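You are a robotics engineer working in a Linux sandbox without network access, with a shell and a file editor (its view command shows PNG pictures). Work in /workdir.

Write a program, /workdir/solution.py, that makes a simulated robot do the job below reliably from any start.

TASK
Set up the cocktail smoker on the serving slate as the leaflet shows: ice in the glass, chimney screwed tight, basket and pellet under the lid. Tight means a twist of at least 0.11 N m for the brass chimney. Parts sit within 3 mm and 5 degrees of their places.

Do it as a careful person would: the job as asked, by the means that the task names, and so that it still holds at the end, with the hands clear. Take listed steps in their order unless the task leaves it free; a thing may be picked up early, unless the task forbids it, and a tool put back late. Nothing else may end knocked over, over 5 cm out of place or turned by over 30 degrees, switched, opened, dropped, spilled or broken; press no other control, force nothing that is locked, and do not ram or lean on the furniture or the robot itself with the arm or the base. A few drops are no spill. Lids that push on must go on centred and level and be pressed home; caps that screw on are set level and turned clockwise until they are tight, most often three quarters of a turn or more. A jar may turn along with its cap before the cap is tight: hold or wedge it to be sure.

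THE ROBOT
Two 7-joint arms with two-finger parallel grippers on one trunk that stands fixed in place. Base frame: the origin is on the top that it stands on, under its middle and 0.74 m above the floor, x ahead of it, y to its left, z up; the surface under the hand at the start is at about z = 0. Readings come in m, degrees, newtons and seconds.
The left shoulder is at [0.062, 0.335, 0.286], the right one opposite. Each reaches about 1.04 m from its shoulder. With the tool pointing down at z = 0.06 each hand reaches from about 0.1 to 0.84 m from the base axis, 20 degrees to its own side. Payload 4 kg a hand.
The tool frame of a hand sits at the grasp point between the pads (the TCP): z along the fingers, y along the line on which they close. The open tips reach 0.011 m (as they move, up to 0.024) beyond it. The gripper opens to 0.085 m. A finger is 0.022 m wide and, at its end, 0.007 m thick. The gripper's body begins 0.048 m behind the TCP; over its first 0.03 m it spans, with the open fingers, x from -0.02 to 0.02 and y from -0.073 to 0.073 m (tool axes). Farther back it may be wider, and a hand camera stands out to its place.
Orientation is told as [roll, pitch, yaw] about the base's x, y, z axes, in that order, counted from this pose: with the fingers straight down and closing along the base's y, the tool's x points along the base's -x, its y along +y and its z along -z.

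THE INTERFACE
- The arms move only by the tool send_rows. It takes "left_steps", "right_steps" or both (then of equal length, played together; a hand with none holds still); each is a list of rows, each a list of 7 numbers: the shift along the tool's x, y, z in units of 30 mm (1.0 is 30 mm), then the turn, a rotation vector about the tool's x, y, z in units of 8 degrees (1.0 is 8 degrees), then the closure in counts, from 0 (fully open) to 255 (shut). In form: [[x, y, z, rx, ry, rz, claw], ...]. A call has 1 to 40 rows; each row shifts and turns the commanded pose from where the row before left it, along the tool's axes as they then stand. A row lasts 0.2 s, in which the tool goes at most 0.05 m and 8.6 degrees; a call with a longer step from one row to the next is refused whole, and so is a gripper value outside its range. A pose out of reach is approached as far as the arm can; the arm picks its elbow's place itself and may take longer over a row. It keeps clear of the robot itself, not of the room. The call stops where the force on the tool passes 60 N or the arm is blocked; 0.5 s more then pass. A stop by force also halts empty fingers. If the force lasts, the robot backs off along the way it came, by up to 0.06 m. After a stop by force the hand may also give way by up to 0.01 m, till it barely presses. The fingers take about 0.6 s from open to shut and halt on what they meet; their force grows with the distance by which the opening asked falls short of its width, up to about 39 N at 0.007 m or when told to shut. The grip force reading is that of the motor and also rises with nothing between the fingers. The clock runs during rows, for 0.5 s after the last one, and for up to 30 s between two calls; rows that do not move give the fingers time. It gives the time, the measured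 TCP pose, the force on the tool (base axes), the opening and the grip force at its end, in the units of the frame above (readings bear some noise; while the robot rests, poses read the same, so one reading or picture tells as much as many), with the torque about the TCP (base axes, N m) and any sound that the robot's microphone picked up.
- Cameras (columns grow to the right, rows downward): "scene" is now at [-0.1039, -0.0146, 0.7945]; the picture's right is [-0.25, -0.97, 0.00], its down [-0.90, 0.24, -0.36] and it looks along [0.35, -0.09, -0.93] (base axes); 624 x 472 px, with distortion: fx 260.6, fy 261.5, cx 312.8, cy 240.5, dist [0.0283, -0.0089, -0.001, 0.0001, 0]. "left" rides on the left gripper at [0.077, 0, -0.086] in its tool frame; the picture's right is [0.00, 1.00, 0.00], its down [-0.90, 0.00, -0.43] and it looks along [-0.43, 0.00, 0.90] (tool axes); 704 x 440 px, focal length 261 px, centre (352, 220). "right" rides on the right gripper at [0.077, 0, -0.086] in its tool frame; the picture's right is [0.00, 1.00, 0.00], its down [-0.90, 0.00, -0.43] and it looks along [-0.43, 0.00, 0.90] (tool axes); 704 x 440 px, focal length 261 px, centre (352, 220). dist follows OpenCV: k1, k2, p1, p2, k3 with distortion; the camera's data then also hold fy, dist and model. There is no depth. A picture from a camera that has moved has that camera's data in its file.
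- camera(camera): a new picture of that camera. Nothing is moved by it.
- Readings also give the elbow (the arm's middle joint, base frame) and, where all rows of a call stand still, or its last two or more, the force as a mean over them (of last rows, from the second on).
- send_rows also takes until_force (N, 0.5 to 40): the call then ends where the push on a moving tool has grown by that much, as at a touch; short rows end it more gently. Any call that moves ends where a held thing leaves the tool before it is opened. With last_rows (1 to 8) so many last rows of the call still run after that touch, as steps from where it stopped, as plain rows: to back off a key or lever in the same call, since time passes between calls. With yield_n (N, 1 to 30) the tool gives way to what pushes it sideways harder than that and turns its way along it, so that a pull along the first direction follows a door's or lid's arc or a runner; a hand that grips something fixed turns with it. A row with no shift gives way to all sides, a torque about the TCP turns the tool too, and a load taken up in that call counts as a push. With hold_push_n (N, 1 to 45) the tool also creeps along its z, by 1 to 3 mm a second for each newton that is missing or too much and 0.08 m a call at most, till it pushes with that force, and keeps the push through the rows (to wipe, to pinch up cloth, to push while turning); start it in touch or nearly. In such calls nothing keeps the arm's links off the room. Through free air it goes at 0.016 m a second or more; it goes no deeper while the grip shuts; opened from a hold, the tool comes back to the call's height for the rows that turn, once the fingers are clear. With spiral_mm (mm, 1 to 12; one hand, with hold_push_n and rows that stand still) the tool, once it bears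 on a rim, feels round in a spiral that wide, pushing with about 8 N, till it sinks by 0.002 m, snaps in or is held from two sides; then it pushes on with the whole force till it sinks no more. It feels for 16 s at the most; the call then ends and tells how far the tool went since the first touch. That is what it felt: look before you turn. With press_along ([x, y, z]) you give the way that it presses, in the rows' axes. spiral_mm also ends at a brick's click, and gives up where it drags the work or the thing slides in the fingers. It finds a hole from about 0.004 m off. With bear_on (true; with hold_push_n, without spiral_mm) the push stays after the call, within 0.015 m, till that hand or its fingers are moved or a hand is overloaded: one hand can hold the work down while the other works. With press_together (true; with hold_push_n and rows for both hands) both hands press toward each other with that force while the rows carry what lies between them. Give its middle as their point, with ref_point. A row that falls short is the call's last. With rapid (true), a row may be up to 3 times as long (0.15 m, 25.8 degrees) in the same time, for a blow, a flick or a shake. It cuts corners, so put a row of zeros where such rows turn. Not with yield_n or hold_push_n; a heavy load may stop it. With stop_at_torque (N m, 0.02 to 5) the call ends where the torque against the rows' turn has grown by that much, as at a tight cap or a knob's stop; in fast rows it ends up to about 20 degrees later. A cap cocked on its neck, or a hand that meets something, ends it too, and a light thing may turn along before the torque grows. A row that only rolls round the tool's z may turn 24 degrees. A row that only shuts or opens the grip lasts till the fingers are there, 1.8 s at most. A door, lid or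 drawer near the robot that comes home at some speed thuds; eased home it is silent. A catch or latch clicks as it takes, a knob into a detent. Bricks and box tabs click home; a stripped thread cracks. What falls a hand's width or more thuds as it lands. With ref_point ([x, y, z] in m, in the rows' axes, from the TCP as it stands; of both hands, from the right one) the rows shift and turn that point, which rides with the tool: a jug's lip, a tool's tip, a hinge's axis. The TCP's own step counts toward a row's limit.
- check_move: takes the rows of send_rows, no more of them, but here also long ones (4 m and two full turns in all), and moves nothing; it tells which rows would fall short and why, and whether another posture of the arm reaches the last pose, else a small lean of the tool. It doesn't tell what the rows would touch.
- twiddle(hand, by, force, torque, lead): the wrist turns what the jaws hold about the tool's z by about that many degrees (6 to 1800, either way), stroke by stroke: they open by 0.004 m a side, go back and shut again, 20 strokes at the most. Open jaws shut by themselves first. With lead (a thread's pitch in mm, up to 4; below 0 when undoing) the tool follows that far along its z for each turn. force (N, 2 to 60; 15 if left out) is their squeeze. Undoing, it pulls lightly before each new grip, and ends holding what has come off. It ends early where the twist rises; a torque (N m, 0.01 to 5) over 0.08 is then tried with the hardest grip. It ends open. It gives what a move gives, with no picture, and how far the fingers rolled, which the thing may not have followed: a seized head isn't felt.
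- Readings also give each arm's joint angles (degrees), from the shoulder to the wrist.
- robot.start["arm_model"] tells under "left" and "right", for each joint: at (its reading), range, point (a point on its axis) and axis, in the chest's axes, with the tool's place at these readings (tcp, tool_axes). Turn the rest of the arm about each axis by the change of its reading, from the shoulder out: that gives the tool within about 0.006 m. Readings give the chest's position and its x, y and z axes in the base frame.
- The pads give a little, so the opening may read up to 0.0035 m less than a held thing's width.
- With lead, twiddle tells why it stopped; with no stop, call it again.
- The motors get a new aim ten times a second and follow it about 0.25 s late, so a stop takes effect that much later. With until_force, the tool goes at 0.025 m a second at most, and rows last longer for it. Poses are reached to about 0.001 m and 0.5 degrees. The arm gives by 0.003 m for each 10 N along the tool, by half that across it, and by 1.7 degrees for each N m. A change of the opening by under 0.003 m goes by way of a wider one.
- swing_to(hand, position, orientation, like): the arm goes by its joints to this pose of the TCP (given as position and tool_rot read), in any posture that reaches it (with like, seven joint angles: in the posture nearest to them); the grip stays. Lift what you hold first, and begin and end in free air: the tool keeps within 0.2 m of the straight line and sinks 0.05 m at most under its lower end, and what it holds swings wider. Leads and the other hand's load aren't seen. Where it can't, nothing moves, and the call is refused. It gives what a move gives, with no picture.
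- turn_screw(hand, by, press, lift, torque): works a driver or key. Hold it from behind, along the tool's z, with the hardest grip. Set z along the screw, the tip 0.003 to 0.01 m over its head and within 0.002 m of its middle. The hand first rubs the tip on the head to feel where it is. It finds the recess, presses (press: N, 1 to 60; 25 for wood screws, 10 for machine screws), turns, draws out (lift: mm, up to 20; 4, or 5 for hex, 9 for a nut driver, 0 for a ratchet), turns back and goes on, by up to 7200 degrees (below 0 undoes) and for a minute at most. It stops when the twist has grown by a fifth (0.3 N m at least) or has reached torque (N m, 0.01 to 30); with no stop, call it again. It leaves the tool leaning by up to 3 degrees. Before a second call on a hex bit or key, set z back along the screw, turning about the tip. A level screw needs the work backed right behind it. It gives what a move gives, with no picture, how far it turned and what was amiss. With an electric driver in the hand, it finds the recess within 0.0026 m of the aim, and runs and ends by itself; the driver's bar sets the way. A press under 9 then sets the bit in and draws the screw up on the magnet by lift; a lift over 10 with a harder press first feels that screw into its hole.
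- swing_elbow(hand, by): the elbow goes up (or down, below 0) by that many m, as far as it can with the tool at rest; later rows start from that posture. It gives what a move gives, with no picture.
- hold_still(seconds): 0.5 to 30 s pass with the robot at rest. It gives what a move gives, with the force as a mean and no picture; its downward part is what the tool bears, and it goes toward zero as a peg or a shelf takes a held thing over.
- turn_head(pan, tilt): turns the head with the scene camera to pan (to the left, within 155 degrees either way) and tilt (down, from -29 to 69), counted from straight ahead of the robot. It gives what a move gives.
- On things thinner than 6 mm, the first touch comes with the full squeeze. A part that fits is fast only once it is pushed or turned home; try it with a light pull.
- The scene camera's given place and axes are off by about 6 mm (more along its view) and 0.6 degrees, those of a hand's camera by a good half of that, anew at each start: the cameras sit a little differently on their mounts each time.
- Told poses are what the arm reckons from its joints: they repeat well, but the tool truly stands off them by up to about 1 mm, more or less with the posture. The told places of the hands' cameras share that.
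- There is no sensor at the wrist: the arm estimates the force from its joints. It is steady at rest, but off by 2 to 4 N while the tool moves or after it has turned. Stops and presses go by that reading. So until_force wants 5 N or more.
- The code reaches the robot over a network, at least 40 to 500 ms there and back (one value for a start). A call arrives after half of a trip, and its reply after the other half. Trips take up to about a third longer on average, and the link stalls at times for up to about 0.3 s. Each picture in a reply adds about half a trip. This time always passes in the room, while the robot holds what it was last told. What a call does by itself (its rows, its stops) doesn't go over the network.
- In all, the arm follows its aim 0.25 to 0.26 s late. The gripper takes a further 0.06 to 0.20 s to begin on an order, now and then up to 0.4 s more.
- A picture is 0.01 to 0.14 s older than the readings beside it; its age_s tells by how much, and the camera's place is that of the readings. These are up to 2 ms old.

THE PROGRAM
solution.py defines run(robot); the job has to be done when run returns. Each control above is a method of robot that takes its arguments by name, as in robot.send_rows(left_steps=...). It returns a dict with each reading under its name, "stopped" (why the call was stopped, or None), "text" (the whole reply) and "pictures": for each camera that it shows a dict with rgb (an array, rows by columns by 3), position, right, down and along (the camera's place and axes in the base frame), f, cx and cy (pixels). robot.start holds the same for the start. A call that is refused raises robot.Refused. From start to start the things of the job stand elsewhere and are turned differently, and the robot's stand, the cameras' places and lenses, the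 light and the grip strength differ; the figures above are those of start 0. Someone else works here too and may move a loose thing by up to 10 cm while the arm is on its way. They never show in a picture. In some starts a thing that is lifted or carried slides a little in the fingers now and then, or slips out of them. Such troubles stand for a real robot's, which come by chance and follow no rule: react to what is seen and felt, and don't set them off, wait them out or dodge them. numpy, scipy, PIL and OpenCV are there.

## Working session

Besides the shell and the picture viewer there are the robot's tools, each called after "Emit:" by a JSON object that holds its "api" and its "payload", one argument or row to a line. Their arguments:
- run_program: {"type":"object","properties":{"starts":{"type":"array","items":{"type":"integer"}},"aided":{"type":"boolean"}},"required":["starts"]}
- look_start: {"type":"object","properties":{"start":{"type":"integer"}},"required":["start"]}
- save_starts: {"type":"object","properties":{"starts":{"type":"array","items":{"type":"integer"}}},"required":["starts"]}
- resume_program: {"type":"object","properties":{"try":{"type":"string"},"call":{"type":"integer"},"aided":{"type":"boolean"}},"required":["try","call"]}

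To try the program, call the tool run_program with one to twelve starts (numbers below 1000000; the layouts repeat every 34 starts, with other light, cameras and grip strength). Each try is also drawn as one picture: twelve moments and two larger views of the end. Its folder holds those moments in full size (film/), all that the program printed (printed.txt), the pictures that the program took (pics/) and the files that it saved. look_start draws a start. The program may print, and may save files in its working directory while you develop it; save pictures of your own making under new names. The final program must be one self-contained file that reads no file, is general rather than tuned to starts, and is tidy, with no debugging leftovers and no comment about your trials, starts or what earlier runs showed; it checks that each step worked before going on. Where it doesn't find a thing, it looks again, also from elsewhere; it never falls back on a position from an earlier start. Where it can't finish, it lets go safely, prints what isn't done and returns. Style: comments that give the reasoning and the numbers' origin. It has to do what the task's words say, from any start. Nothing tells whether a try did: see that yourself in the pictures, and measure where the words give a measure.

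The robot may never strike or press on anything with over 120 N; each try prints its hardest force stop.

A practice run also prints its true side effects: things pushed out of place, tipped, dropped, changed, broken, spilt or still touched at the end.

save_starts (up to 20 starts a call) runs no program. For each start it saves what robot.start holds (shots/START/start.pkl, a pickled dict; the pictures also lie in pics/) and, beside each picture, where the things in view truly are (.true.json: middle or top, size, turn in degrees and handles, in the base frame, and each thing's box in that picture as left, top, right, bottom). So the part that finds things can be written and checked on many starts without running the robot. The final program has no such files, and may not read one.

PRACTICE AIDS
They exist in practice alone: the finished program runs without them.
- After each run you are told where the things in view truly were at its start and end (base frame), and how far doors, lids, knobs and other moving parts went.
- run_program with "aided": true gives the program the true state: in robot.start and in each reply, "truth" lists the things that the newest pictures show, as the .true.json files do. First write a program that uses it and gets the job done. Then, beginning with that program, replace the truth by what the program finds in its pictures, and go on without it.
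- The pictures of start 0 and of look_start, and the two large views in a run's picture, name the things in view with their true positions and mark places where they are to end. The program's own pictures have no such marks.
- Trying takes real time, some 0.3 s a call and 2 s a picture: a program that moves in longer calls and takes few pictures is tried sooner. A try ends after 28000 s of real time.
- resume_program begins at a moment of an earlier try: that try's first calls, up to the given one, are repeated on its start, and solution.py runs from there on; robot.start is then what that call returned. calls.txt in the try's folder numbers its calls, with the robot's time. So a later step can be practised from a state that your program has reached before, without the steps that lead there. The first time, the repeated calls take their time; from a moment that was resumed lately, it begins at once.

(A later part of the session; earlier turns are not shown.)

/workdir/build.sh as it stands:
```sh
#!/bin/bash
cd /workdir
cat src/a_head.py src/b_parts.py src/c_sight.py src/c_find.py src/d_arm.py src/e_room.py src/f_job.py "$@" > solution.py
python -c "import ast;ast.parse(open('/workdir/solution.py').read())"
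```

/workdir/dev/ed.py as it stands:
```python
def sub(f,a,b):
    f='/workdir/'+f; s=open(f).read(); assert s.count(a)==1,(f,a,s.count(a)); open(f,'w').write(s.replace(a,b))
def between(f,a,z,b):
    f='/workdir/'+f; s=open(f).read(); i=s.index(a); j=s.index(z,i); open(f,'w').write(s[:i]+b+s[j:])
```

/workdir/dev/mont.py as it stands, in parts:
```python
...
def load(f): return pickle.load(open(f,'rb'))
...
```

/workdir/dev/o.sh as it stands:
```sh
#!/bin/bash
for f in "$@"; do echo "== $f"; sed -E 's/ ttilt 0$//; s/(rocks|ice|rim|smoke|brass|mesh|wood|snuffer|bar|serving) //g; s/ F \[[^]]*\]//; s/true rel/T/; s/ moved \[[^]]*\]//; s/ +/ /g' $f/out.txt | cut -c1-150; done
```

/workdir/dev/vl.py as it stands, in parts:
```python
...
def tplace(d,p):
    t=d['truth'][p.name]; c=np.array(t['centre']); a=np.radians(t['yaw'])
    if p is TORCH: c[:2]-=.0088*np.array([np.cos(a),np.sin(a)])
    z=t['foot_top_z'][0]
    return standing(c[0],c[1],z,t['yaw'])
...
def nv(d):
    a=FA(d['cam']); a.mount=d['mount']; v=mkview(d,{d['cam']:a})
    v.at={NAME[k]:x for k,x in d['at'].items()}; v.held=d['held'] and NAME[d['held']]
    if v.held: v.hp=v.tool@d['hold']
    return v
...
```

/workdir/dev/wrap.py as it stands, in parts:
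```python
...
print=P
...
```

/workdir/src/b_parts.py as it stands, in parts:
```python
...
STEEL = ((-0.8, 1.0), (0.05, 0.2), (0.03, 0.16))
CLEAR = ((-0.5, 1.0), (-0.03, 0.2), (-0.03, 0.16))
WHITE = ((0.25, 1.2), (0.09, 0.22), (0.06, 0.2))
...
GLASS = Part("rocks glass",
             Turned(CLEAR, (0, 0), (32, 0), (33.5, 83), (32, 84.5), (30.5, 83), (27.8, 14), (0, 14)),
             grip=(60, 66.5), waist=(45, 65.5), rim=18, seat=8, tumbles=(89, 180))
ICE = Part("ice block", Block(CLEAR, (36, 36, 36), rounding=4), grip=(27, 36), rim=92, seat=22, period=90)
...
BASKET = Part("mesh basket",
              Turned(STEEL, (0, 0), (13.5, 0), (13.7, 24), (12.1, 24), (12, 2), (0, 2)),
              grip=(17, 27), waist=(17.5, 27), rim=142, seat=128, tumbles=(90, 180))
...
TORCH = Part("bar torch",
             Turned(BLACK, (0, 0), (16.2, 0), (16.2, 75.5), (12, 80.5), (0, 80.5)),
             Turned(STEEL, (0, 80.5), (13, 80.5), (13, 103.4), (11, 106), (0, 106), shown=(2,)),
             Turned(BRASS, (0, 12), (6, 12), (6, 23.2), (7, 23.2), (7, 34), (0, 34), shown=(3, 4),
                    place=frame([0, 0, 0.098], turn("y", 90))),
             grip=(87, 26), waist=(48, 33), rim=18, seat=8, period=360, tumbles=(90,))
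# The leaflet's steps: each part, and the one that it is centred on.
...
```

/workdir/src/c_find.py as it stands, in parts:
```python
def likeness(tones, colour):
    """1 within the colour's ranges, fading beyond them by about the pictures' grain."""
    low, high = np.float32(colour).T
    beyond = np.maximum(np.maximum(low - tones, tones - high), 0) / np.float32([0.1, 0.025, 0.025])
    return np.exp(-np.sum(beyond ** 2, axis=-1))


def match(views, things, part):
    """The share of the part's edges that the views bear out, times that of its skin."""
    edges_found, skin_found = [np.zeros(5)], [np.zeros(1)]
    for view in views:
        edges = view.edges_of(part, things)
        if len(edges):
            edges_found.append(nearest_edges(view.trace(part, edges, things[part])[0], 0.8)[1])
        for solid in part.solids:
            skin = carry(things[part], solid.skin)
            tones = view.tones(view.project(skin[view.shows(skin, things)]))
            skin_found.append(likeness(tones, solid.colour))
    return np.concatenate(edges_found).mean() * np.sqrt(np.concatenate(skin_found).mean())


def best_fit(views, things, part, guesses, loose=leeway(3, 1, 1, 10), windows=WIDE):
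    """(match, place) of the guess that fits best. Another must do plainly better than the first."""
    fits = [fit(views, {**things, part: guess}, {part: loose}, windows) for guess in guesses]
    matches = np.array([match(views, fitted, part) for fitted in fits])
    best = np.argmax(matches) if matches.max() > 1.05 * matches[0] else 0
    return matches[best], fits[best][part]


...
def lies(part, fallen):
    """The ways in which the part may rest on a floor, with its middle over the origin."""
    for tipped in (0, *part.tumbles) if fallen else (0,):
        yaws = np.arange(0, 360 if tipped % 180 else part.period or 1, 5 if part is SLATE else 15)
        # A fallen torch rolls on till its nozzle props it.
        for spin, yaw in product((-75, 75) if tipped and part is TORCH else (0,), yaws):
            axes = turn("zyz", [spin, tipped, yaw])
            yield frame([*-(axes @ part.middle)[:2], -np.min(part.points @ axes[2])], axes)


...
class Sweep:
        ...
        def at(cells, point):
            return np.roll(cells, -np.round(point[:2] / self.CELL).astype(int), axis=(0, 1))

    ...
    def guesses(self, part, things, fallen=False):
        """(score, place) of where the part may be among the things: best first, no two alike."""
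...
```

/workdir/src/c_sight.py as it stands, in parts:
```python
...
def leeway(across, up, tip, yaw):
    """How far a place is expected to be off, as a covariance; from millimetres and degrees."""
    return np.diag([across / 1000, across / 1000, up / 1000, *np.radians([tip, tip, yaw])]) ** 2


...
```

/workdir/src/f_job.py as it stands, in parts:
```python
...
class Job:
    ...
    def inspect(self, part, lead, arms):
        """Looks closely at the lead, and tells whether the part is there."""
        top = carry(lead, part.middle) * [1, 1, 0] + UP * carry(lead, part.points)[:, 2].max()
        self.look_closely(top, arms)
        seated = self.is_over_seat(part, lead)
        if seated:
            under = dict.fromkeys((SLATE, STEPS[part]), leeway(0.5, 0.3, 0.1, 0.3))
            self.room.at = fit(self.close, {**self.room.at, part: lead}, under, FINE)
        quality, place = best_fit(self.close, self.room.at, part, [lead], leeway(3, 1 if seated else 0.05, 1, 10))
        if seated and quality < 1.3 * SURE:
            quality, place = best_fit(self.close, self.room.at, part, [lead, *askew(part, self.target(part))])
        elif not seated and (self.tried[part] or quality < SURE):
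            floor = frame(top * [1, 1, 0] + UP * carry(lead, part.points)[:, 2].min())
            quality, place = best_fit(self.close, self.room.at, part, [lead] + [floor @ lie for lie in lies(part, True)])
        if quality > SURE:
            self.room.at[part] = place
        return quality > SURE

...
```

View /workdir/dev/v.png

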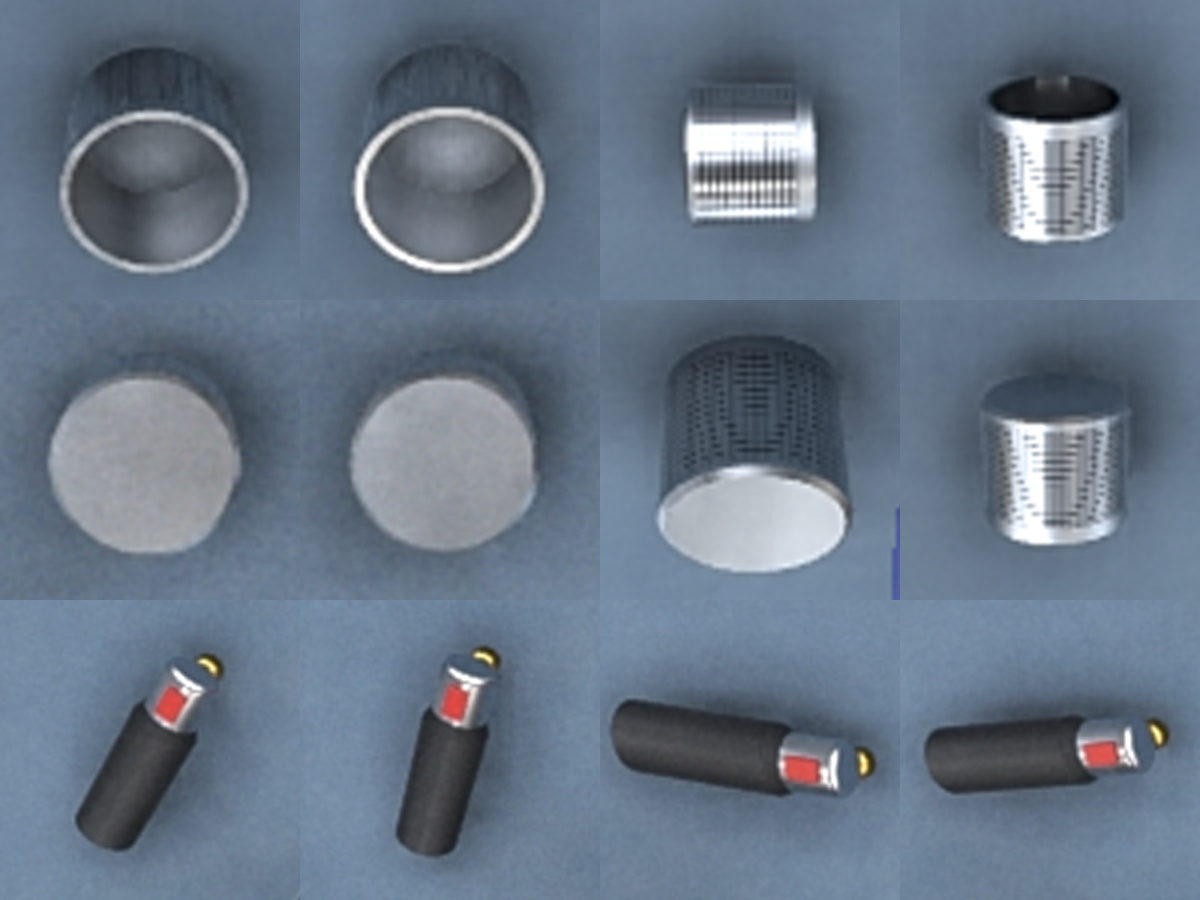

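```bash
cd /workdir; export OMP_NUM_THREADS=1; ls runs/*/log.pkl | tr '\n' ' '; cd dev; python3 - <<'E'
from ed import *
sub('src/b_parts.py','''CLEAR = (''','''MIRRORED = ((-0.9, -0.3), (-0.05, 0.05), (-0.04, 0.04))    # the table, in steep faces of steel
CLEAR = (''')
sub('src/b_parts.py','(12, 2), (0, 2)),','(12, 3), (0, 3)),')
sub('src/b_parts.py','period=360, tumbles=(90,))','period=360, tumbles=(79, 90))')
sub('src/c_find.py','''        # A fallen torch rolls on till its nozzle props it.
        for spin, yaw in product((-75, 75) if tipped and part is TORCH else (0,), yaws):''','''        # A fallen torch stays on the end of its nozzle, or rolls on till that props it.
        for spin, yaw in product((-75, 75) if tipped == 90 and part is TORCH else (0,), yaws):''')
sub('src/c_sight.py','''            skin_found.append(likeness(tones, solid.colour))
''','''            mirrored = 0.7 * likeness(tones, MIRRORED) * (solid.colour is STEEL)    # or a mere shadow
            skin_found.append(np.maximum(likeness(tones, solid.colour), mirrored))
''')
E
cd ..; cat > dev/t26.py <<'E'
from vl import *
import vl,pickle
for f in sorted(glob.glob('/workdir/runs/019*/log.pkl')+glob.glob('/workdir/runs/02[0125]*/log.pkl')):
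    L=pickle.load(open(f,'rb'))
    if 'survey' not in L[0]['tag']: continue
    last={d['cam']:d['mount'] for d in L}
    sv=[dict(d,mount=last[d['cam']]) for d in L[:9]]
    if not any(d['cam']=='left' for d in L[15:]) or not any(d['cam']=='right' for d in L[15:]): print(f,'one mount unknown')
    views=[nv(d) for d in sv]; at=nv(L[15]).at
    sw=Sweep(views,(-.1,-.6),(.7,.4)); tp=tplace(L[15],BASKET)
    things={p:x for p,x in at.items() if p not in (BASKET,GLASS,ICE)}
    out=[]
    for s,g in islice(sw.guesses(BASKET,things),4):
        q,pl=best_fit(views,things,BASKET,[g],leeway(4,.1,.05,10))
        M=vl.MIRRORED; vl.MIRRORED=((9,9),(9,9),(9,9)); q0=match(views,{**things,BASKET:pl},BASKET); vl.MIRRORED=M
        out.append('%s s%.2f q%.2f->%.2f'%('T' if np.linalg.norm((pl-tp)[:3,3])<.01 else 'f',s,q0,q))
    print(f[14:26],' | '.join(out))
E
python3 dev/t26.py
```

```text
runs/013_start10/log.pkl runs/014_start10/log.pkl runs/016_start1/log.pkl runs/016_start13/log.pkl runs/016_start15/log.pkl runs/016_start18/log.pkl runs/016_start2/log.pkl runs/016_start20/log.pkl runs/016_start24/log.pkl runs/016_start28/log.pkl runs/016_start3/log.pkl runs/016_start44/log.pkl runs/016_start5/log.pkl runs/016_start6/log.pkl runs/019_start0/log.pkl runs/021_start10/log.pkl runs/021_start13/log.pkl runs/021_start2/log.pkl runs/021_start3/log.pkl runs/022_start13/log.pkl runs/022_start18/log.pkl runs/022_start2/log.pkl runs/022_start5/log.pkl runs/025_start13/log.pkl 019_start0/l T s0.59 q0.52->0.52 | f s0.31 q0.30->0.30 | f s0.31 q0.31->0.31 | f s0.31 q0.30->0.30
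021_start10/ T s0.48 q0.53->0.53 | f s0.35 q0.24->0.24 | f s0.33 q0.36->0.36 | f s0.33 q0.31->0.31
021_start13/ f s0.34 q0.27->0.27 | f s0.32 q0.31->0.31 | f s0.32 q0.27->0.27 | T s0.31 q0.31->0.31
021_start2/l T s0.48 q0.36->0.36 | f s0.35 q0.22->0.22 | f s0.34 q0.19->0.19 | f s0.32 q0.33->0.33
021_start3/l T s0.58 q0.48->0.48 | f s0.33 q0.31->0.31 | f s0.30 q0.24->0.24 | f s0.30 q0.29->0.29
022_start13/ T s0.49 q0.51->0.51 | f s0.37 q0.34->0.34 | f s0.35 q0.31->0.31 | f s0.34 q0.23->0.23
022_start18/ T s0.50 q0.51->0.51 | f s0.31 q0.34->0.34 | f s0.29 q0.24->0.24 | f s0.29 q0.41->0.41
022_start2/l T s0.58 q0.46->0.46 | f s0.37 q0.25->0.25 | f s0.35 q0.26->0.26 | f s0.33 q0.28->0.28
022_start5/l T s0.59 q0.56->0.56 | f s0.34 q0.35->0.35 | f s0.32 q0.36->0.36 | f s0.31 q0.26->0.26
025_start13/ T s0.52 q0.54->0.54 | f s0.38 q0.36->0.36 | f s0.36 q0.41->0.41 | f s0.35 q0.31->0.31Traceback (most recent call last):
  File "<stdin>", line 9, in <module>
  File "/workdir/dev/ed.py", line 2, in sub
    f='/workdir/'+f; s=open(f).read(); assert s.count(a)==1,(f,a,s.count(a)); open(f,'w').write(s.replace(a,b))
                                              ^^^^^^^^^^^^^
AssertionError: ('/workdir/src/c_sight.py', '            skin_found.append(likeness(tones, solid.colour))\n', 0)
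```

```bash
cd /workdir; export OMP_NUM_THREADS=1; grep -n "skin_found.append" src/*; cd dev; python3 - <<'E'
from ed import *
sub('src/c_find.py','''            skin_found.append(likeness(tones, solid.colour))
''','''            mirrored = 0.7 * likeness(tones, MIRRORED) * (solid.colour is STEEL)    # or a mere shadow
            skin_found.append(np.maximum(likeness(tones, solid.colour), mirrored))
''')
E
cd ..; python3 dev/t26.py; head -5 runs/021_start13/out.txt runs/021_start2/out.txt | cut -c1-150
```

```text
src/c_find.py:20:            skin_found.append(likeness(tones, solid.colour))
019_start0/l T s0.59 q0.52->0.62 | f s0.31 q0.30->0.30 | f s0.31 q0.31->0.32 | f s0.31 q0.30->0.30
021_start10/ T s0.48 q0.53->0.66 | f s0.35 q0.24->0.24 | f s0.33 q0.36->0.36 | f s0.33 q0.31->0.31
021_start13/ f s0.34 q0.27->0.27 | f s0.32 q0.31->0.32 | f s0.32 q0.27->0.27 | T s0.31 q0.31->0.41
021_start2/l T s0.48 q0.36->0.41 | f s0.35 q0.22->0.22 | f s0.34 q0.19->0.19 | f s0.32 q0.33->0.34
021_start3/l T s0.58 q0.48->0.56 | f s0.33 q0.31->0.31 | f s0.30 q0.24->0.24 | f s0.30 q0.29->0.29
022_start13/ T s0.49 q0.51->0.62 | f s0.37 q0.34->0.34 | f s0.35 q0.31->0.31 | f s0.34 q0.23->0.25
022_start18/ T s0.50 q0.51->0.65 | f s0.31 q0.34->0.34 | f s0.29 q0.24->0.24 | f s0.29 q0.41->0.41
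022_start2/l T s0.58 q0.46->0.53 | f s0.37 q0.25->0.25 | f s0.35 q0.26->0.26 | f s0.33 q0.28->0.28
022_start5/l T s0.59 q0.56->0.65 | f s0.34 q0.35->0.35 | f s0.32 q0.36->0.36 | f s0.31 q0.26->0.26
025_start13/ T s0.52 q0.54->0.65 | f s0.38 q0.36->0.36 | f s0.36 q0.41->0.41 | f s0.35 q0.31->0.31
==> runs/021_start13/out.txt <==
rocks glass: the serving slate is not in sight; looking again
rocks glass: the serving slate is not in sight; looking again
rocks glass: the serving slate is not in sight; looking again
rocks glass: the serving slate is not in sight; looking again
rocks glass: the serving slate is not in sight; looking again

==> runs/021_start2/out.txt <==
rocks glass: the serving slate is not in sight; looking again
rocks glass: the serving slate is not in sight; looking again
rocks glass: the serving slate is not in sight; looking again
rocks glass: the serving slate is not in sight; looking again
rocks glass: the serving slate is not in sight; looking again
```

```bash
cd /workdir/dev; python3 - <<'E'
from ed import *
sub('src/f_job.py','''        quality, place = best_fit(self.close, self.room.at, part, [lead], leeway(3, 1 if seated else 0.05, 1, 10))
''','''        loose = leeway(3, 1, 1, 10) if seated else leeway(3, 0.05, 0.3, 10)
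        quality, place = best_fit(self.close, self.room.at, part, [lead], loose)
''')
E
cd ..; ./build.sh dev/wrap.py
```

```text
(no output)
```

Emit:
{"api": "run_program", "payload": {
  "starts": [3401,3404,3406,3407],
  "aided": true
}}

```text
start 3401: the program ran to its end; ended at 1224 s after 567 calls; force stops 1, the hardest at 60 N; side effects: none; picture: runs/026_start3401/film.png
truly, at the start (base frame, m): serving slate middle [0.281, -0.063, 0.009], turned -69.0 degrees; rocks glass middle [0.217, 0.096, 0.042], turned 174.0 degrees; ice block middle [0.093, 0.057, 0.018], turned 172.0 degrees; rim seal middle [0.126, -0.024, 0.006], turned 99.0 degrees; smoke top middle [0.425, 0.045, 0.018], turned -90.0 degrees; mesh basket middle [0.188, -0.296, 0.012], turned 158.0 degrees; wood pellet middle [0.33, -0.236, 0.016], turned 71.0 degrees; snuffer lid middle [0.421, -0.15, 0.035], turned 125.0 degrees; bar torch middle [0.311, -0.317, 0.054], turned 145.0 degrees; brass chimney middle [0.147, -0.126, 0.014], turned 110.0 degrees; smoker leaflet middle [0.579, -0.075, 0.133], turned -90.0 degrees; ice dish middle [0.33, 0.105, 0.005], turned -90.0 degrees; thumb nut middle [0.34, 0.215, 0.01], turned -90.0 degrees; button plate middle [0.425, 0.28, 0.014], turned -90.0 degrees
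truly, at the end (base frame, m): serving slate middle [0.282, -0.063, 0.009], turned -69.0 degrees; rocks glass middle [0.273, -0.037, 0.05], turned 153.0 degrees; smoke top middle [0.273, -0.037, 0.106], turned -5.0 degrees; snuffer lid middle [0.273, -0.037, 0.159], turned 135.0 degrees; bar torch middle [0.311, -0.115, 0.062], turned 21.0 degrees; valve holder middle [0.32, 0.645, 0.009], turned -90.0 degrees
The smoker is set up.
cpu 47 pics 95

start 3404: the program ran to its end; ended at 939 s after 534 calls; force stops 0; side effects: none; picture: runs/026_start3404/film.png
truly, at the start (base frame, m): serving slate middle [0.31, -0.075, 0.009], turned -90.0 degrees; rocks glass middle [0.187, 0.156, 0.042], turned 179.0 degrees; ice block middle [0.18, -0.099, 0.018], turned -78.0 degrees; rim seal middle [0.201, -0.008, 0.006], turned -86.0 degrees; smoke top middle [0.425, 0.045, 0.018], turned -90.0 degrees; mesh basket middle [0.118, 0.057, 0.012], turned 167.0 degrees; wood pellet middle [0.106, -0.154, 0.016], turned 110.0 degrees; snuffer lid middle [0.412, -0.178, 0.035], turned -83.0 degrees; bar torch middle [0.331, -0.212, 0.054], turned 108.0 degrees; brass chimney middle [0.184, -0.185, 0.014], turned 64.0 degrees; smoker leaflet middle [0.579, -0.075, 0.133], turned -90.0 degrees; ice dish middle [0.33, 0.105, 0.005], turned -90.0 degrees; button plate middle [0.425, 0.28, 0.014], turned -90.0 degrees; thumb nut middle [0.34, 0.215, 0.01], turned -90.0 degrees; plate rest middle [0.425, 0.28, 0.006], turned -90.0 degrees; thumb nut middle [0.285, 0.215, 0.01], turned -90.0 degrees
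truly, at the end (base frame, m): serving slate middle [0.31, -0.076, 0.009], turned -90.0 degrees; rocks glass middle [0.312, -0.047, 0.05], turned 144.0 degrees; smoke top middle [0.312, -0.048, 0.106], turned -17.0 degrees; snuffer lid middle [0.312, -0.048, 0.159], turned -86.0 degrees; bar torch middle [0.319, -0.134, 0.062], turned 0.0 degrees; valve holder middle [0.32, 0.645, 0.009], turned -90.0 degrees
The smoker is set up.
cpu 45 pics 91

start 3406: the program ran to its end; ended at 1249 s after 652 calls; force stops 0; side effects: none; picture: runs/026_start3406/film.png
truly, at the start (base frame, m): serving slate middle [0.349, -0.11, 0.009], turned 2.0 degrees; rocks glass middle [0.23, 0.12, 0.042], turned -12.0 degrees; ice block middle [0.21, -0.168, 0.018], turned 44.0 degrees; rim seal middle [0.189, 0.018, 0.006], turned -80.0 degrees; smoke top middle [0.425, 0.045, 0.018], turned -90.0 degrees; mesh basket middle [0.145, -0.299, 0.012], turned -86.0 degrees; wood pellet middle [0.319, -0.343, 0.016], turned -124.0 degrees; snuffer lid middle [0.089, -0.109, 0.035], turned -165.0 degrees; bar torch middle [0.304, -0.21, 0.054], turned 42.0 degrees; brass chimney middle [0.12, -0.228, 0.014], turned -44.0 degrees; smoker leaflet middle [0.579, -0.075, 0.133], turned -90.0 degrees; ice dish middle [0.33, 0.105, 0.005], turned -90.0 degrees; thumb nut middle [0.34, 0.215, 0.01], turned -90.0 degrees; thumb nut middle [0.285, 0.215, 0.01], turned -90.0 degrees; button plate middle [0.425, 0.28, 0.014], turned -90.0 degrees; plate rest middle [0.425, 0.28, 0.006], turned -90.0 degrees
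truly, at the end (base frame, m): serving slate middle [0.35, -0.11, 0.009], turned 2.0 degrees; rocks glass middle [0.321, -0.109, 0.05], turned -75.0 degrees; smoke top middle [0.322, -0.11, 0.106], turned -180.0 degrees; snuffer lid middle [0.322, -0.11, 0.159], turned -162.0 degrees; bar torch middle [0.407, -0.1, 0.062], turned 92.0 degrees; valve holder middle [0.32, 0.645, 0.009], turned -90.0 degrees
brass chimney: stopped in row 2 (left hand): the held thing left the t
The smoker is set up.
cpu 62 pics 106

start 3407: the program ran to its end; ended at 1037 s after 551 calls; force stops 0; side effects: none; picture: runs/026_start3407/film.png
truly, at the start (base frame, m): serving slate middle [0.271, -0.063, 0.009], turned -86.0 degrees; rocks glass middle [0.202, 0.106, 0.042], turned -81.0 degrees; ice block middle [0.17, 0.011, 0.018], turned -7.0 degrees; rim seal middle [0.12, -0.173, 0.006], turned -174.0 degrees; smoke top middle [0.425, 0.045, 0.018], turned -90.0 degrees; mesh basket middle [0.313, -0.339, 0.012], turned 91.0 degrees; wood pellet middle [0.016, -0.151, 0.016], turned 43.0 degrees; snuffer lid middle [0.413, -0.292, 0.035], turned -60.0 degrees; bar torch middle [0.296, -0.212, 0.054], turned 70.0 degrees; brass chimney middle [0.171, 0.201, 0.014], turned -70.0 degrees; smoker leaflet middle [0.58, -0.063, 0.133], turned -90.0 degrees; ice dish middle [0.33, 0.105, 0.005], turned -90.0 degrees; thumb nut middle [0.34, 0.215, 0.01], turned -90.0 degrees; button plate middle [0.425, 0.28, 0.014], turned -90.0 degrees; plate rest middle [0.425, 0.28, 0.006], turned -90.0 degrees; thumb nut middle [0.285, 0.215, 0.01], turned -90.0 degrees
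truly, at the end (base frame, m): serving slate middle [0.271, -0.062, 0.009], turned -86.0 degrees; rocks glass middle [0.268, -0.033, 0.05], turned -106.0 degrees; smoke top middle [0.27, -0.033, 0.106], turned -28.0 degrees; snuffer lid middle [0.27, -0.033, 0.159], turned -20.0 degrees; bar torch middle [0.284, -0.119, 0.062], turned 4.0 degrees; valve holder middle [0.32, 0.645, 0.009], turned -90.0 degrees
The smoker is set up.
cpu 45 pics 93
```

```bash
cd /workdir; dev/o.sh runs/026_start3401; for s in 3404 3406 3407; do dev/o.sh runs/026_start$s | grep -E "==|DONE|stroke 20|#.* send|again|SLID"; done
```

```text
== runs/026_start3401
 
 seen glass r v15 1 q0.52 [215.4 95.4 0.2] tilt 0.2 err[-1.6 -0.6 0.2]
 plan right [244. 0.] [231. 0.] cost 0.0
 take glass v17 q0.53 err[-1.5 -0.3 1.0]
 put_in slate v20 q0.72 err[-0.6 0.1 0.2] y0.1
 down [0.4 0.9 1.2] T[1.0 0.9] z0.0
 seen glass r v21 1 q0.70 [271.4 -36.4 9.4] tilt 0.3 err[-1.6 -0.4 1.4]
DONE glass off [1.0 0.4 1.4] T[2.0 0.9] z0.0 axis [1.0 0.4] [2.0 0.9] t 251.5 #100
 seen block r v23 1 q0.44 [91.8 57.2 0.0] tilt 0.2 err[-1.2 0.2 0.0] y-0.8
 plan right [261. -10.] [291. -10.] cost 1.0
 take block v25 q0.28 err[-1.5 0.3 0.5] y0.3
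 put_in glass v28 q0.63 err[-1.4 -0.4 1.2]
 down [0.2 -0.9 -0.7] T[0.0 -1.0] z38.0
 seen block r v29 1 q0.46 [273.4 -34.2 22.2] tilt 0.9 err[-1.6 -0.2 0.2] y0.1
 seen block r v31 1 q0.34 [270.6 -36.4 22.8] tilt 0.6 err[-0.4 -0.4 0.8] y-4.9
 seen block r v31 20 q0.41 [268.2 -35.4 24.7] tilt 0.3 err[-2.8 0.6 2.7] y6.5
 seen block r v33 1 q0.39 [268.6 -37.0 25.5] tilt 0.6 err[-4.4 -0.0 3.5] y3.7
 seen block r v33 20 q0.43 [267.8 -37.5 24.0] tilt 0.4 err[-5.2 -0.5 2.0] y6.3
 seen block r v35 1 q0.31 [268.6 -36.6 25.2] tilt 0.3 err[-6.4 0.4 3.2] y2.4
 seen block r v35 20 q0.45 [273.6 -35.7 22.5] tilt 0.6 err[-1.4 1.3 0.5] y0.6
DONE block off [1.9 0.3 0.5] T[2.0 -1.0] z0.0 axis [3.3 0.9] [4.0 -0.1] t 469.5 #202
 seen seal r v37 1 q0.82 [124.7 -24.6 0.2] tilt 0.2 err[-1.3 -0.6 0.2]
 plan left [135. -5.] [126. -5.] cost 0.9
 take seal v39 q0.67 err[0.7 1.0 0.2]
 put_in glass v42 q0.58 err[0.7 1.1 1.4]
 down [0.2 -0.2 0.2] T[0.0 0.0] z0.0
 seen seal l v43 1 q0.81 [273.7 -35.2 85.7] tilt 0.1 err[0.7 1.8 0.7]
DONE seal off [0.3 -0.9 0.7] T[0.0 -1.0] z0.0 axis [1.5 0.1] [2.0 -0.1] t 565.9 #249
 seen top l v45 1 q0.63 [425.5 46.4 0.1] tilt 0.2 err[0.5 1.4 0.1]
 plan left [28. 0.] [126. 0.] cost 0.4
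 take top v47 q0.63 err[0.5 1.4 0.1]
 put_in seal v50 q0.81 err[0.7 1.9 0.3]
 down [-0.8 0.2 0.0] T[-1.0 1.0] z0.0
 seen top l v51 1 q0.68 [272.9 -35.1 88.2] tilt 0.3 err[0.9 0.9 0.2]
DONE top off [-0.8 0.0 0.2] T[-1.0 1.0] z0.0 axis [0.8 0.1] [1.0 0.9] t 649.0 #292
 seen chimney l v53 1 q0.46 [147.9 -124.1 0.1] tilt 0.1 err[0.9 1.9 0.1]
 plan left [47. 0.] [126. 0.] cost 0.1
 take chimney v55 q0.47 err[1.0 1.8 0.7]
 put_in top v58 q0.70 err[1.1 1.1 0.1]
 down [-0.1 -0.0 1.1] T[1.0 0.0] z5.0
 seen chimney l v59 1 q0.56 [272.9 -35.4 119.2] tilt 0.6 err[0.9 1.6 0.2]
 stroke 180 0.05 0.2 -0.15 [2, 6, 157] -4.0 [0.4 -0.5 -4.4]
 stroke 180 0.14 0.08 0.06 [-178, 6, 157] 176.0 [-0.2 0.9 -5.1]
 stroke 180 0.03 0.3 -0.27 [2, 6, 157] -4.0 [-0.1 -0.2 -5.6]
 stroke 180 -0.01 0.18 -0.19 [-177, 6, 157] 177.0 [-0.1 0.6 -6.5]
 stroke 180 0.3 0.19 0.11 [5, 6, 157] -1.0 [-0.2 -0.6 -6.8]
 stroke 180 0.16 0.09 0.07 [-168, 5, 157] -173.0 [0.5 0.1 -7.7]
 stroke 20 -0.01 0.06 -0.07 [179, 4, 156] 175.0 [0.9 -0.1 -10.2]
 stroke 20 0.87 -0.02 0.89 [171, -4, 153] 175.0 [-2.2 -0.2 -10.7]
 #374 send_rows ['stopped in row 3 (left hand): the held thing left the tool; the commanded pose is now the measured o']
 #378 send_rows ['stops so far: 1, the hardest at 60 N']
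 stroke 20 0.26 -0.04 0.3 [170, -5, 153] 175.0 [-0.7 -0.1 6.0]
 #379 send_rows ['stops so far: 1, the hardest at 60 N']
 twists [-0.15 0.06 -0.27 -0.19 0.11 0.07 -0.07 0.89 0.3 ]
 #380 send_rows ['stops so far: 1, the hardest at 60 N']
 #381 send_rows ['stops so far: 1, the hardest at 60 N']
 #383 send_rows ['stops so far: 1, the hardest at 60 N']
 #387 send_rows ['stops so far: 1, the hardest at 60 N']
 #391 send_rows ['stops so far: 1, the hardest at 60 N']
 seen chimney l v61 1 q0.58 [274.2 -35.2 115.0] tilt 0.1 err[1.2 0.8 1.0]
DONE chimney off [-0.0 0.0 -3.5] T[0.0 0.0] z0.0 axis [1.5 0.6] [1.0 0.9] t 865.9 #392
 #394 send_rows ['stops so far: 1, the hardest at 60 N']
 #398 send_rows ['stops so far: 1, the hardest at 60 N']
 #399 send_rows ['stops so far: 1, the hardest at 60 N']
 #403 send_rows ['stops so far: 1, the hardest at 60 N']
 seen basket l v63 1 q0.61 [189.2 -295.4 0.0] tilt 0.2 err[1.2 0.6 0.0]
 plan left [197. 0.] [126. 0.] cost 0.5
 #406 send_rows ['stops so far: 1, the hardest at 60 N']
 #408 send_rows ['stops so far: 1, the hardest at 60 N']
 take basket v65 q0.61 err[1.3 0.6 0.5]
 #410 send_rows ['stops so far: 1, the hardest at 60 N']
 #411 send_rows ['stops so far: 1, the hardest at 60 N']
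 #413 send_rows ['stops so far: 1, the hardest at 60 N']
 #415 send_rows ['stops so far: 1, the hardest at 60 N']
 #418 send_rows ['stops so far: 1, the hardest at 60 N']
 put_in chimney v68 q0.49 err[1.2 0.8 1.4]
 #420 send_rows ['stops so far: 1, the hardest at 60 N']
 down [0.2 -0.5 0.6] T[1.0 0.0] z0.0
 #421 send_rows ['stops so far: 1, the hardest at 60 N']
 #422 send_rows ['stops so far: 1, the hardest at 60 N']
 #423 send_rows ['stops so far: 1, the hardest at 60 N']
 #424 send_rows ['stops so far: 1, the hardest at 60 N']
 #426 send_rows ['stops so far: 1, the hardest at 60 N']
 #430 send_rows ['stops so far: 1, the hardest at 60 N']
 #434 send_rows ['stops so far: 1, the hardest at 60 N']
 seen basket l v69 1 q0.63 [274.5 -35.1 128.6] tilt 1.2 err[0.5 1.9 0.6]
DONE basket off [0.3 0.1 0.6] T[1.0 -1.0] z0.0 axis [1.7 0.8] [2.0 -0.1] t 947.4 #435
 #437 send_rows ['stops so far: 1, the hardest at 60 N']
 #441 send_rows ['stops so far: 1, the hardest at 60 N']
 #442 send_rows ['stops so far: 1, the hardest at 60 N']
 #446 send_rows ['stops so far: 1, the hardest at 60 N']
 seen pellet l v71 1 q0.65 [331.4 -234.7 0.0] tilt 0.0 err[1.4 1.3 0.0]
 #449 send_rows ['stops so far: 1, the hardest at 60 N']
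 plan left [101. 0.] [126. 0.] cost 0.4
 #452 send_rows ['stops so far: 1, the hardest at 60 N']
 #454 send_rows ['stops so far: 1, the hardest at 60 N']
 #455 send_rows ['stops so far: 1, the hardest at 60 N']
 take pellet v73 q0.62 err[1.2 1.2 -0.1]
 #457 send_rows ['stops so far: 1, the hardest at 60 N']
 #458 send_rows ['stops so far: 1, the hardest at 60 N']
 #460 send_rows ['stops so far: 1, the hardest at 60 N']
 #462 send_rows ['stops so far: 1, the hardest at 60 N']
 #465 send_rows ['stops so far: 1, the hardest at 60 N']
 put_in basket v76 q0.63 err[0.5 2.0 0.8]
 #467 send_rows ['stops so far: 1, the hardest at 60 N']
 down [0.2 -0.9 -0.2] T[0.0 0.0] z0.0
 #468 send_rows ['stops so far: 1, the hardest at 60 N']
 #469 send_rows ['stops so far: 1, the hardest at 60 N']
 #470 send_rows ['stops so far: 1, the hardest at 60 N']
 #471 send_rows ['stops so far: 1, the hardest at 60 N']
 #474 send_rows ['stops so far: 1, the hardest at 60 N']
 #478 send_rows ['stops so far: 1, the hardest at 60 N']
 seen pellet l v77 1 q0.67 [274.6 -35.9 130.8] tilt 0.1 err[0.6 1.1 -0.2]
DONE pellet off [-0.1 -0.4 -0.2] T[0.0 0.0] z0.0 axis [1.9 -0.2] [2.0 -0.1] t 1033.0 #479
 #482 send_rows ['stops so far: 1, the hardest at 60 N']
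 #486 send_rows ['stops so far: 1, the hardest at 60 N']
 seen lid l v79 1 q0.51 [421.2 -148.2 0.2] tilt 0.1 err[0.2 1.8 0.2]
 plan left [121. 0.] [126. 0.] cost 0.0
 #489 send_rows ['stops so far: 1, the hardest at 60 N']
 #491 send_rows ['stops so far: 1, the hardest at 60 N']
 take lid v81 q0.47 err[0.2 1.7 0.2]
 #493 send_rows ['stops so far: 1, the hardest at 60 N']
 #494 send_rows ['stops so far: 1, the hardest at 60 N']
 #496 send_rows ['stops so far: 1, the hardest at 60 N']
 #498 send_rows ['stops so far: 1, the hardest at 60 N']
 #501 send_rows ['stops so far: 1, the hardest at 60 N']
 put_in top v84 q0.77 err[1.2 1.0 0.3]
 #503 send_rows ['stops so far: 1, the hardest at 60 N']
 down [-0.6 0.4 0.1] T[0.0 1.0] z0.0
 #504 send_rows ['stops so far: 1, the hardest at 60 N']
 #505 send_rows ['stops so far: 1, the hardest at 60 N']
 #506 send_rows ['stops so far: 1, the hardest at 60 N']
 #507 send_rows ['stops so far: 1, the hardest at 60 N']
 #509 send_rows ['stops so far: 1, the hardest at 60 N']
 #513 send_rows ['stops so far: 1, the hardest at 60 N']
 #517 send_rows ['stops so far: 1, the hardest at 60 N']
 seen lid l v85 1 q0.57 [274.0 -35.2 124.5] tilt 0.1 err[1.0 1.8 0.5]
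DONE lid off [-0.2 -0.0 0.5] T[0.0 0.0] z0.0 axis [1.3 0.5] [1.0 -0.1] t 1111.3 #518
 #520 send_rows ['stops so far: 1, the hardest at 60 N']
 #524 send_rows ['stops so far: 1, the hardest at 60 N']
 #528 send_rows ['stops so far: 1, the hardest at 60 N']
 seen torch l v87 1 q0.50 [318.8 -320.7 0.1] tilt 0.2 err[0.6 1.4 0.1] y1.4
 #531 send_rows ['stops so far: 1, the hardest at 60 N']
 plan left [146. 20.] [21. 20.] cost 1.0
 #534 send_rows ['stops so far: 1, the hardest at 60 N']
 #536 send_rows ['stops so far: 1, the hardest at 60 N']
 take torch v89 q0.52 err[0.7 1.5 -0.4] y1.0
 #538 send_rows ['stops so far: 1, the hardest at 60 N']
 #539 send_rows ['stops so far: 1, the hardest at 60 N']
 #541 send_rows ['stops so far: 1, the hardest at 60 N']
 #543 send_rows ['stops so far: 1, the hardest at 60 N']
 #546 send_rows ['stops so far: 1, the hardest at 60 N']
 put_in slate v92 q0.57 err[0.9 1.1 0.2] y-0.2
 #548 send_rows ['stops so far: 1, the hardest at 60 N']
 down [-0.3 -0.4 -0.5] T[-0.0 -1.0] z0.0
 #549 send_rows ['stops so far: 1, the hardest at 60 N']
 #550 send_rows ['stops so far: 1, the hardest at 60 N']
 #551 send_rows ['stops so far: 1, the hardest at 60 N']
 #552 send_rows ['stops so far: 1, the hardest at 60 N']
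 #554 send_rows ['stops so far: 1, the hardest at 60 N']
 #558 send_rows ['stops so far: 1, the hardest at 60 N']
 #562 send_rows ['stops so far: 1, the hardest at 60 N']
 seen torch l v93 1 q0.41 [304.1 -117.6 9.0] tilt 1.0 err[1.4 0.5 1.0] y-2.8
DONE torch off [0.4 -1.4 1.0] T[-0.0 -1.0] z0.0 axis [31.2 -81.7] [30.8 -81.3] t 1212.9 #563
 #565 send_rows ['stops so far: 1, the hardest at 60 N']
The smoker is set up.
cpu 47 pics 95
== runs/026_start3404
DONE glass off [-0.9 -0.1 1.3] T[0.0 0.0] z0.0 axis [-0.9 -0.1] [0.0 0.0] t 212.6 #99
DONE block off [0.0 -1.1 -0.4] T[0.0 0.0] z0.0 axis [-0.1 -0.4] [0.0 0.0] t 292.6 #148
DONE seal off [0.6 -0.5 0.2] T[0.0 0.0] z0.0 axis [0.9 1.1] [1.0 1.0] t 369.8 #192
DONE top off [0.8 0.1 0.2] T[0.0 1.0] z0.0 axis [1.4 1.6] [1.0 2.0] t 423.9 #231
 stroke 20 0.28 0.02 0.26 [128, -5, 150] 133.0 [0.1 -1.0 -10.7]
 #309 send_rows ['stopped in row 5 (left hand): the held thing left the tool; the commanded pose is now the measured o']
 stroke 20 0.53 -0.06 0.59 [121, -12, 147] 133.0 [-1.2 -0.1 -11.6]
 #314 send_rows ['stopped in row 4 (left hand): the held thing left the tool; the commanded pose is now the measured o']
 stroke 20 0.39 -0.15 0.54 [116, -17, 144] 133.0 [-0.6 0.4 -11.2]
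 #319 send_rows ['stopped in row 3 (left hand): the held thing left the tool; the commanded pose is now the measured o']
DONE chimney off [-0.1 0.1 -4.4] T[0.0 0.0] z0.0 axis [1.2 -0.4] [2.0 0.0] t 633.8 #350
DONE basket off [0.2 -0.2 0.2] T[0.0 1.0] z0.0 axis [1.2 -0.8] [2.0 1.0] t 710.4 #397
DONE pellet off [-0.2 -0.1 -0.8] T[-1.0 0.0] z0.0 axis [1.8 -1.0] [2.0 0.0] t 782.7 #442
DONE lid off [0.1 0.2 0.2] T[0.0 0.0] z0.0 axis [1.4 -0.3] [2.0 0.0] t 850.3 #485
 SLID v87 q0.52 [0.0 0.0 -1.2] [0.1 0.5 0.7] err[0.5 0.4 -0.0] y-0.6 ttilt 1
 SLID v88 q0.44 [0.0 -0.0 -1.6] [ 0.1 0.4 -0.2] err[1.3 0.2 -1.9] y-0.4
DONE torch off [-0.5 -1.7 0.5] T[0.2 0.0] z0.0 axis [-0.7 -87.7] [0.2 -86.0] t 929.8 #530
== runs/026_start3406
DONE glass off [0.7 0.5 1.7] T[1.0 1.0] z0.0 axis [0.7 0.5] [1.0 1.0] t 218.4 #96
DONE block off [-1.2 -1.1 0.3] T[-1.0 -1.0] z0.0 axis [-0.1 -0.6] [-0.0 -0.0] t 346.9 #172
DONE seal off [0.3 0.1 0.5] T[0.0 0.0] z0.0 axis [1.3 0.7] [1.0 1.0] t 408.5 #213
DONE top off [0.1 -0.8 0.5] T[1.0 0.0] z0.0 axis [1.7 0.0] [2.0 1.0] t 480.1 #255
 stroke 20 0.75 0.23 0.52 [-149, 172, -38] 39.0 [-0.2 0.6 -10.6]
 #338 send_rows ['stopped in row 2 (left hand): the held thing left the tool; the commanded pose is now the measured o']
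chimney: stopped in row 2 (left hand): the held thing left the tool; the commanded pose is now the measured one; looking again
 stroke 20 0.33 0.04 0.29 [-128, -166, -71] 38.0 [-0.3 0.2 -8.0]
 stroke 20 0.58 -0.19 0.77 [-137, -176, -74] 39.0 [0.4 0.2 -7.2]
 stroke 20 0.63 0.02 0.61 [-141, -180, -75] 39.0 [-0.1 0.0 -7.4]
DONE chimney off [0.1 0.0 -3.4] T[0.0 0.0] z0.0 axis [0.9 0.0] [-0.0 1.0] t 901.0 #458
DONE basket off [-0.6 -0.4 0.0] T[1.0 -1.0] z0.0 axis [0.2 -0.6] [1.0 -0.0] t 984.3 #507
DONE pellet off [-0.1 -0.0 -0.1] T[0.0 0.0] z0.0 axis [1.2 -0.8] [1.0 -0.0] t 1074.5 #554
DONE lid off [-0.2 0.4 0.2] T[0.0 0.0] z0.0 axis [0.3 0.3] [-0.0 1.0] t 1158.3 #601
DONE torch off [0.5 -0.3 0.5] T[-0.7 -0.8] z0.0 axis [86.5 2.3] [85.3 2.2] t 1239.9 #648
== runs/026_start3407
 SLID v20 q0.73 [-0.0 -0.0 -4.0] [-0.1 -0. 2.8] err[-0.3 -1.0 2.1]
DONE glass off [-0.0 0.2 1.4] T[-0.0 0.1] z0.0 axis [-0.0 0.2] [-0.0 0.1] t 226.8 #98
DONE block off [-0.1 -1.0 -0.0] T[-1.0 -1.0] z0.0 axis [0.1 0.3] [-1.0 1.1] t 341.9 #162
DONE seal off [0.1 -0.4 0.5] T[0.0 0.0] z0.0 axis [0.1 1.6] [-0.0 2.1] t 415.5 #207
DONE top off [0.6 0.1 0.1] T[1.0 1.0] z0.0 axis [0.9 1.9] [1.0 2.1] t 483.6 #249
 stroke 20 0.42 -0.03 0.45 [-1, -7, -99] 6.0 [-0.2 0.0 -7.8]
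 stroke 20 0.97 -0.05 1.02 [-17, -23, -105] 6.0 [-0.7 -0.4 -10.3]
 stroke 20 0.61 -0.04 0.65 [-22, -28, -106] 6.0 [-0.4 -0.4 -9.7]
DONE chimney off [-0.3 -0.5 -3.9] T[0.0 0.0] z0.0 axis [0.4 0.7] [-0.0 1.1] t 741.9 #378
DONE basket off [-1.0 -1.4 0.8] T[1.0 0.0] z0.0 axis [-0.5 0.4] [1.0 1.1] t 820.9 #424
DONE pellet off [0.4 -0.1 -0.3] T[0.0 0.0] z0.0 axis [1.2 0.8] [1.0 0.1] t 895.1 #467
DONE lid off [-0.2 0.2 0.4] T[0.0 0.0] z0.0 axis [0.7 1.5] [1.0 1.1] t 973.6 #511
 SLID v90 q0.47 [0.0 0.0 2.0] [-0.1 0.6 0. ] err[-0.6 -0.7 1.6] y-1.0
DONE torch off [-0.3 1.1 -0.2] T[0.2 0.2] z0.0 axis [5.4 -84.7] [6.2 -85.5] t 1024.6 #547
```

```bash
cd /workdir; ls runs/026_start3401 | head; sed -n '335,346p;366,381p' runs/026_start3401/calls.txt | cut -c1-260; dev/o.sh runs/026_start3406 | grep -E "stroke|chimney" | head -24;  dev/o.sh runs/026_start3407 | grep -E "stroke"
```

```text
calls.txt
film
film.png
log.pkl
out.txt
pics
printed.txt
snap.pkl
solution.py
335 725.6 s send_rows
336 727.6 s send_rows
337 733.9 s send_rows
338 735.3 s send_rows
339 738.8 s send_rows
340 740.0 s send_rows
341 741.5 s send_rows
342 748.0 s send_rows
343 749.4 s send_rows
344 753.1 s send_rows
345 754.3 s send_rows
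346 756.3 s send_rows
366 814.5 s send_rows
367 817.4 s send_rows
368 818.7 s send_rows
369 820.7 s send_rows
370 822.0 s send_rows
371 824.1 s send_rows
372 826.8 s send_rows
373 828.1 s send_rows
374 829.5 s send_rows
375 831.1 s send_rows
376 832.6 s send_rows
377 835.0 s send_rows
378 836.8 s send_rows
379 838.4 s send_rows
380 839.7 s send_rows
381 841.2 s send_rows
 seen chimney r v51 1 q0.50 [120.6 -228.1 -0.1] tilt 0.0 err[0.6 -0.1 -0.1]
 take chimney v53 q0.45 err[-2.0 -1.3 -0.2]
 seen chimney l v57 1 q0.59 [321.9 -111.9 118.9] tilt 0.4 err[-1.1 -0.9 -0.1]
 stroke 180 0.18 0.28 -0.1 [37, 177, -35] -140.0 [-0.3 -0.1 -2.9]
 stroke 180 0.28 0.11 0.17 [-140, 177, -35] 43.0 [0.4 -0.3 -4.3]
 stroke 180 0.21 0.26 -0.05 [46, 177, -35] -131.0 [-0.4 -0.3 -4.5]
 stroke 180 0.2 0.18 0.02 [-134, 177, -35] 49.0 [0.5 0.3 -3.7]
 stroke 180 0.29 0.16 0.13 [46, 177, -35] -131.0 [0.3 0.3 -3.3]
 stroke 180 0.39 0.22 0.17 [-134, 176, -36] 50.0 [0.1 0.8 -2.7]
 stroke 20 0.75 0.23 0.52 [-149, 172, -38] 39.0 [-0.2 0.6 -10.6]
chimney: stopped in row 2 (left hand): the held thing left the tool; the commanded pose is now the measured one; looking again
 chart chimney q0.11 [287.3 212.9 27.5] tilt 180 err[-35.7 323.9 -86.5]
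 seen chimney r v68 1 q0.31 [319.4 -110.5 117.3] tilt 7.6 err[-3.6 0.5 3.3]
 seen chimney r v68 20 q0.59 [324.6 -110.2 115.2] tilt 0.4 err[1.6 0.8 1.2]
 stroke 180 0.02 -0.15 0.17 [52, 13, -47] 39.0 [0.7 0.5 -5.1]
 stroke 180 0.35 -0.01 0.36 [-123, -162, -51] 39.0 [-0.4 -0.5 -2.3]
 stroke 180 0.35 0.07 0.28 [57, 18, -55] 39.0 [1.0 0.5 -1.2]
 stroke 180 0.01 -0.17 0.18 [-123, -162, -59] 39.0 [-0.6 0.5 -3.1]
 stroke 180 -0.07 -0.16 0.09 [57, 18, -63] 39.0 [-0.6 0.1 -1.9]
 stroke 180 0.11 -0.04 0.15 [-123, -162, -68] 39.0 [-0.5 0.4 -2.5]
 stroke 20 0.33 0.04 0.29 [-128, -166, -71] 38.0 [-0.3 0.2 -8.0]
 stroke 20 0.58 -0.19 0.77 [-137, -176, -74] 39.0 [0.4 0.2 -7.2]
 stroke 20 0.63 0.02 0.61 [-141, -180, -75] 39.0 [-0.1 0.0 -7.4]
 seen chimney r v70 1 q0.27 [325.4 -110.0 113.2] tilt 3.1 err[5.4 -2.0 -0.8]
 stroke 180 0.19 -0.01 0.2 [-176, -3, -97] -173.0 [0.5 0.1 -1.7]
 stroke 180 0.05 0.02 0.03 [7, -3, -98] 10.0 [0.4 0.2 -1.9]
 stroke 180 -0.01 0.18 -0.19 [-173, -4, -98] -169.0 [0.1 -0.3 -3.7]
 stroke 180 0.07 0.04 0.03 [9, -4, -98] 13.0 [-0.4 0.1 -2.7]
 stroke 180 -0.06 -0.06 0.0 [-171, -4, -98] -167.0 [-0.2 0.5 -2.3]
 stroke 180 0.27 0.0 0.27 [10, -4, -98] 14.0 [-0.4 0.6 -3.2]
 stroke 20 0.42 -0.03 0.45 [-1, -7, -99] 6.0 [-0.2 0.0 -7.8]
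 stroke 20 0.97 -0.05 1.02 [-17, -23, -105] 6.0 [-0.7 -0.4 -10.3]
 stroke 20 0.61 -0.04 0.65 [-22, -28, -106] 6.0 [-0.4 -0.4 -9.7]
```

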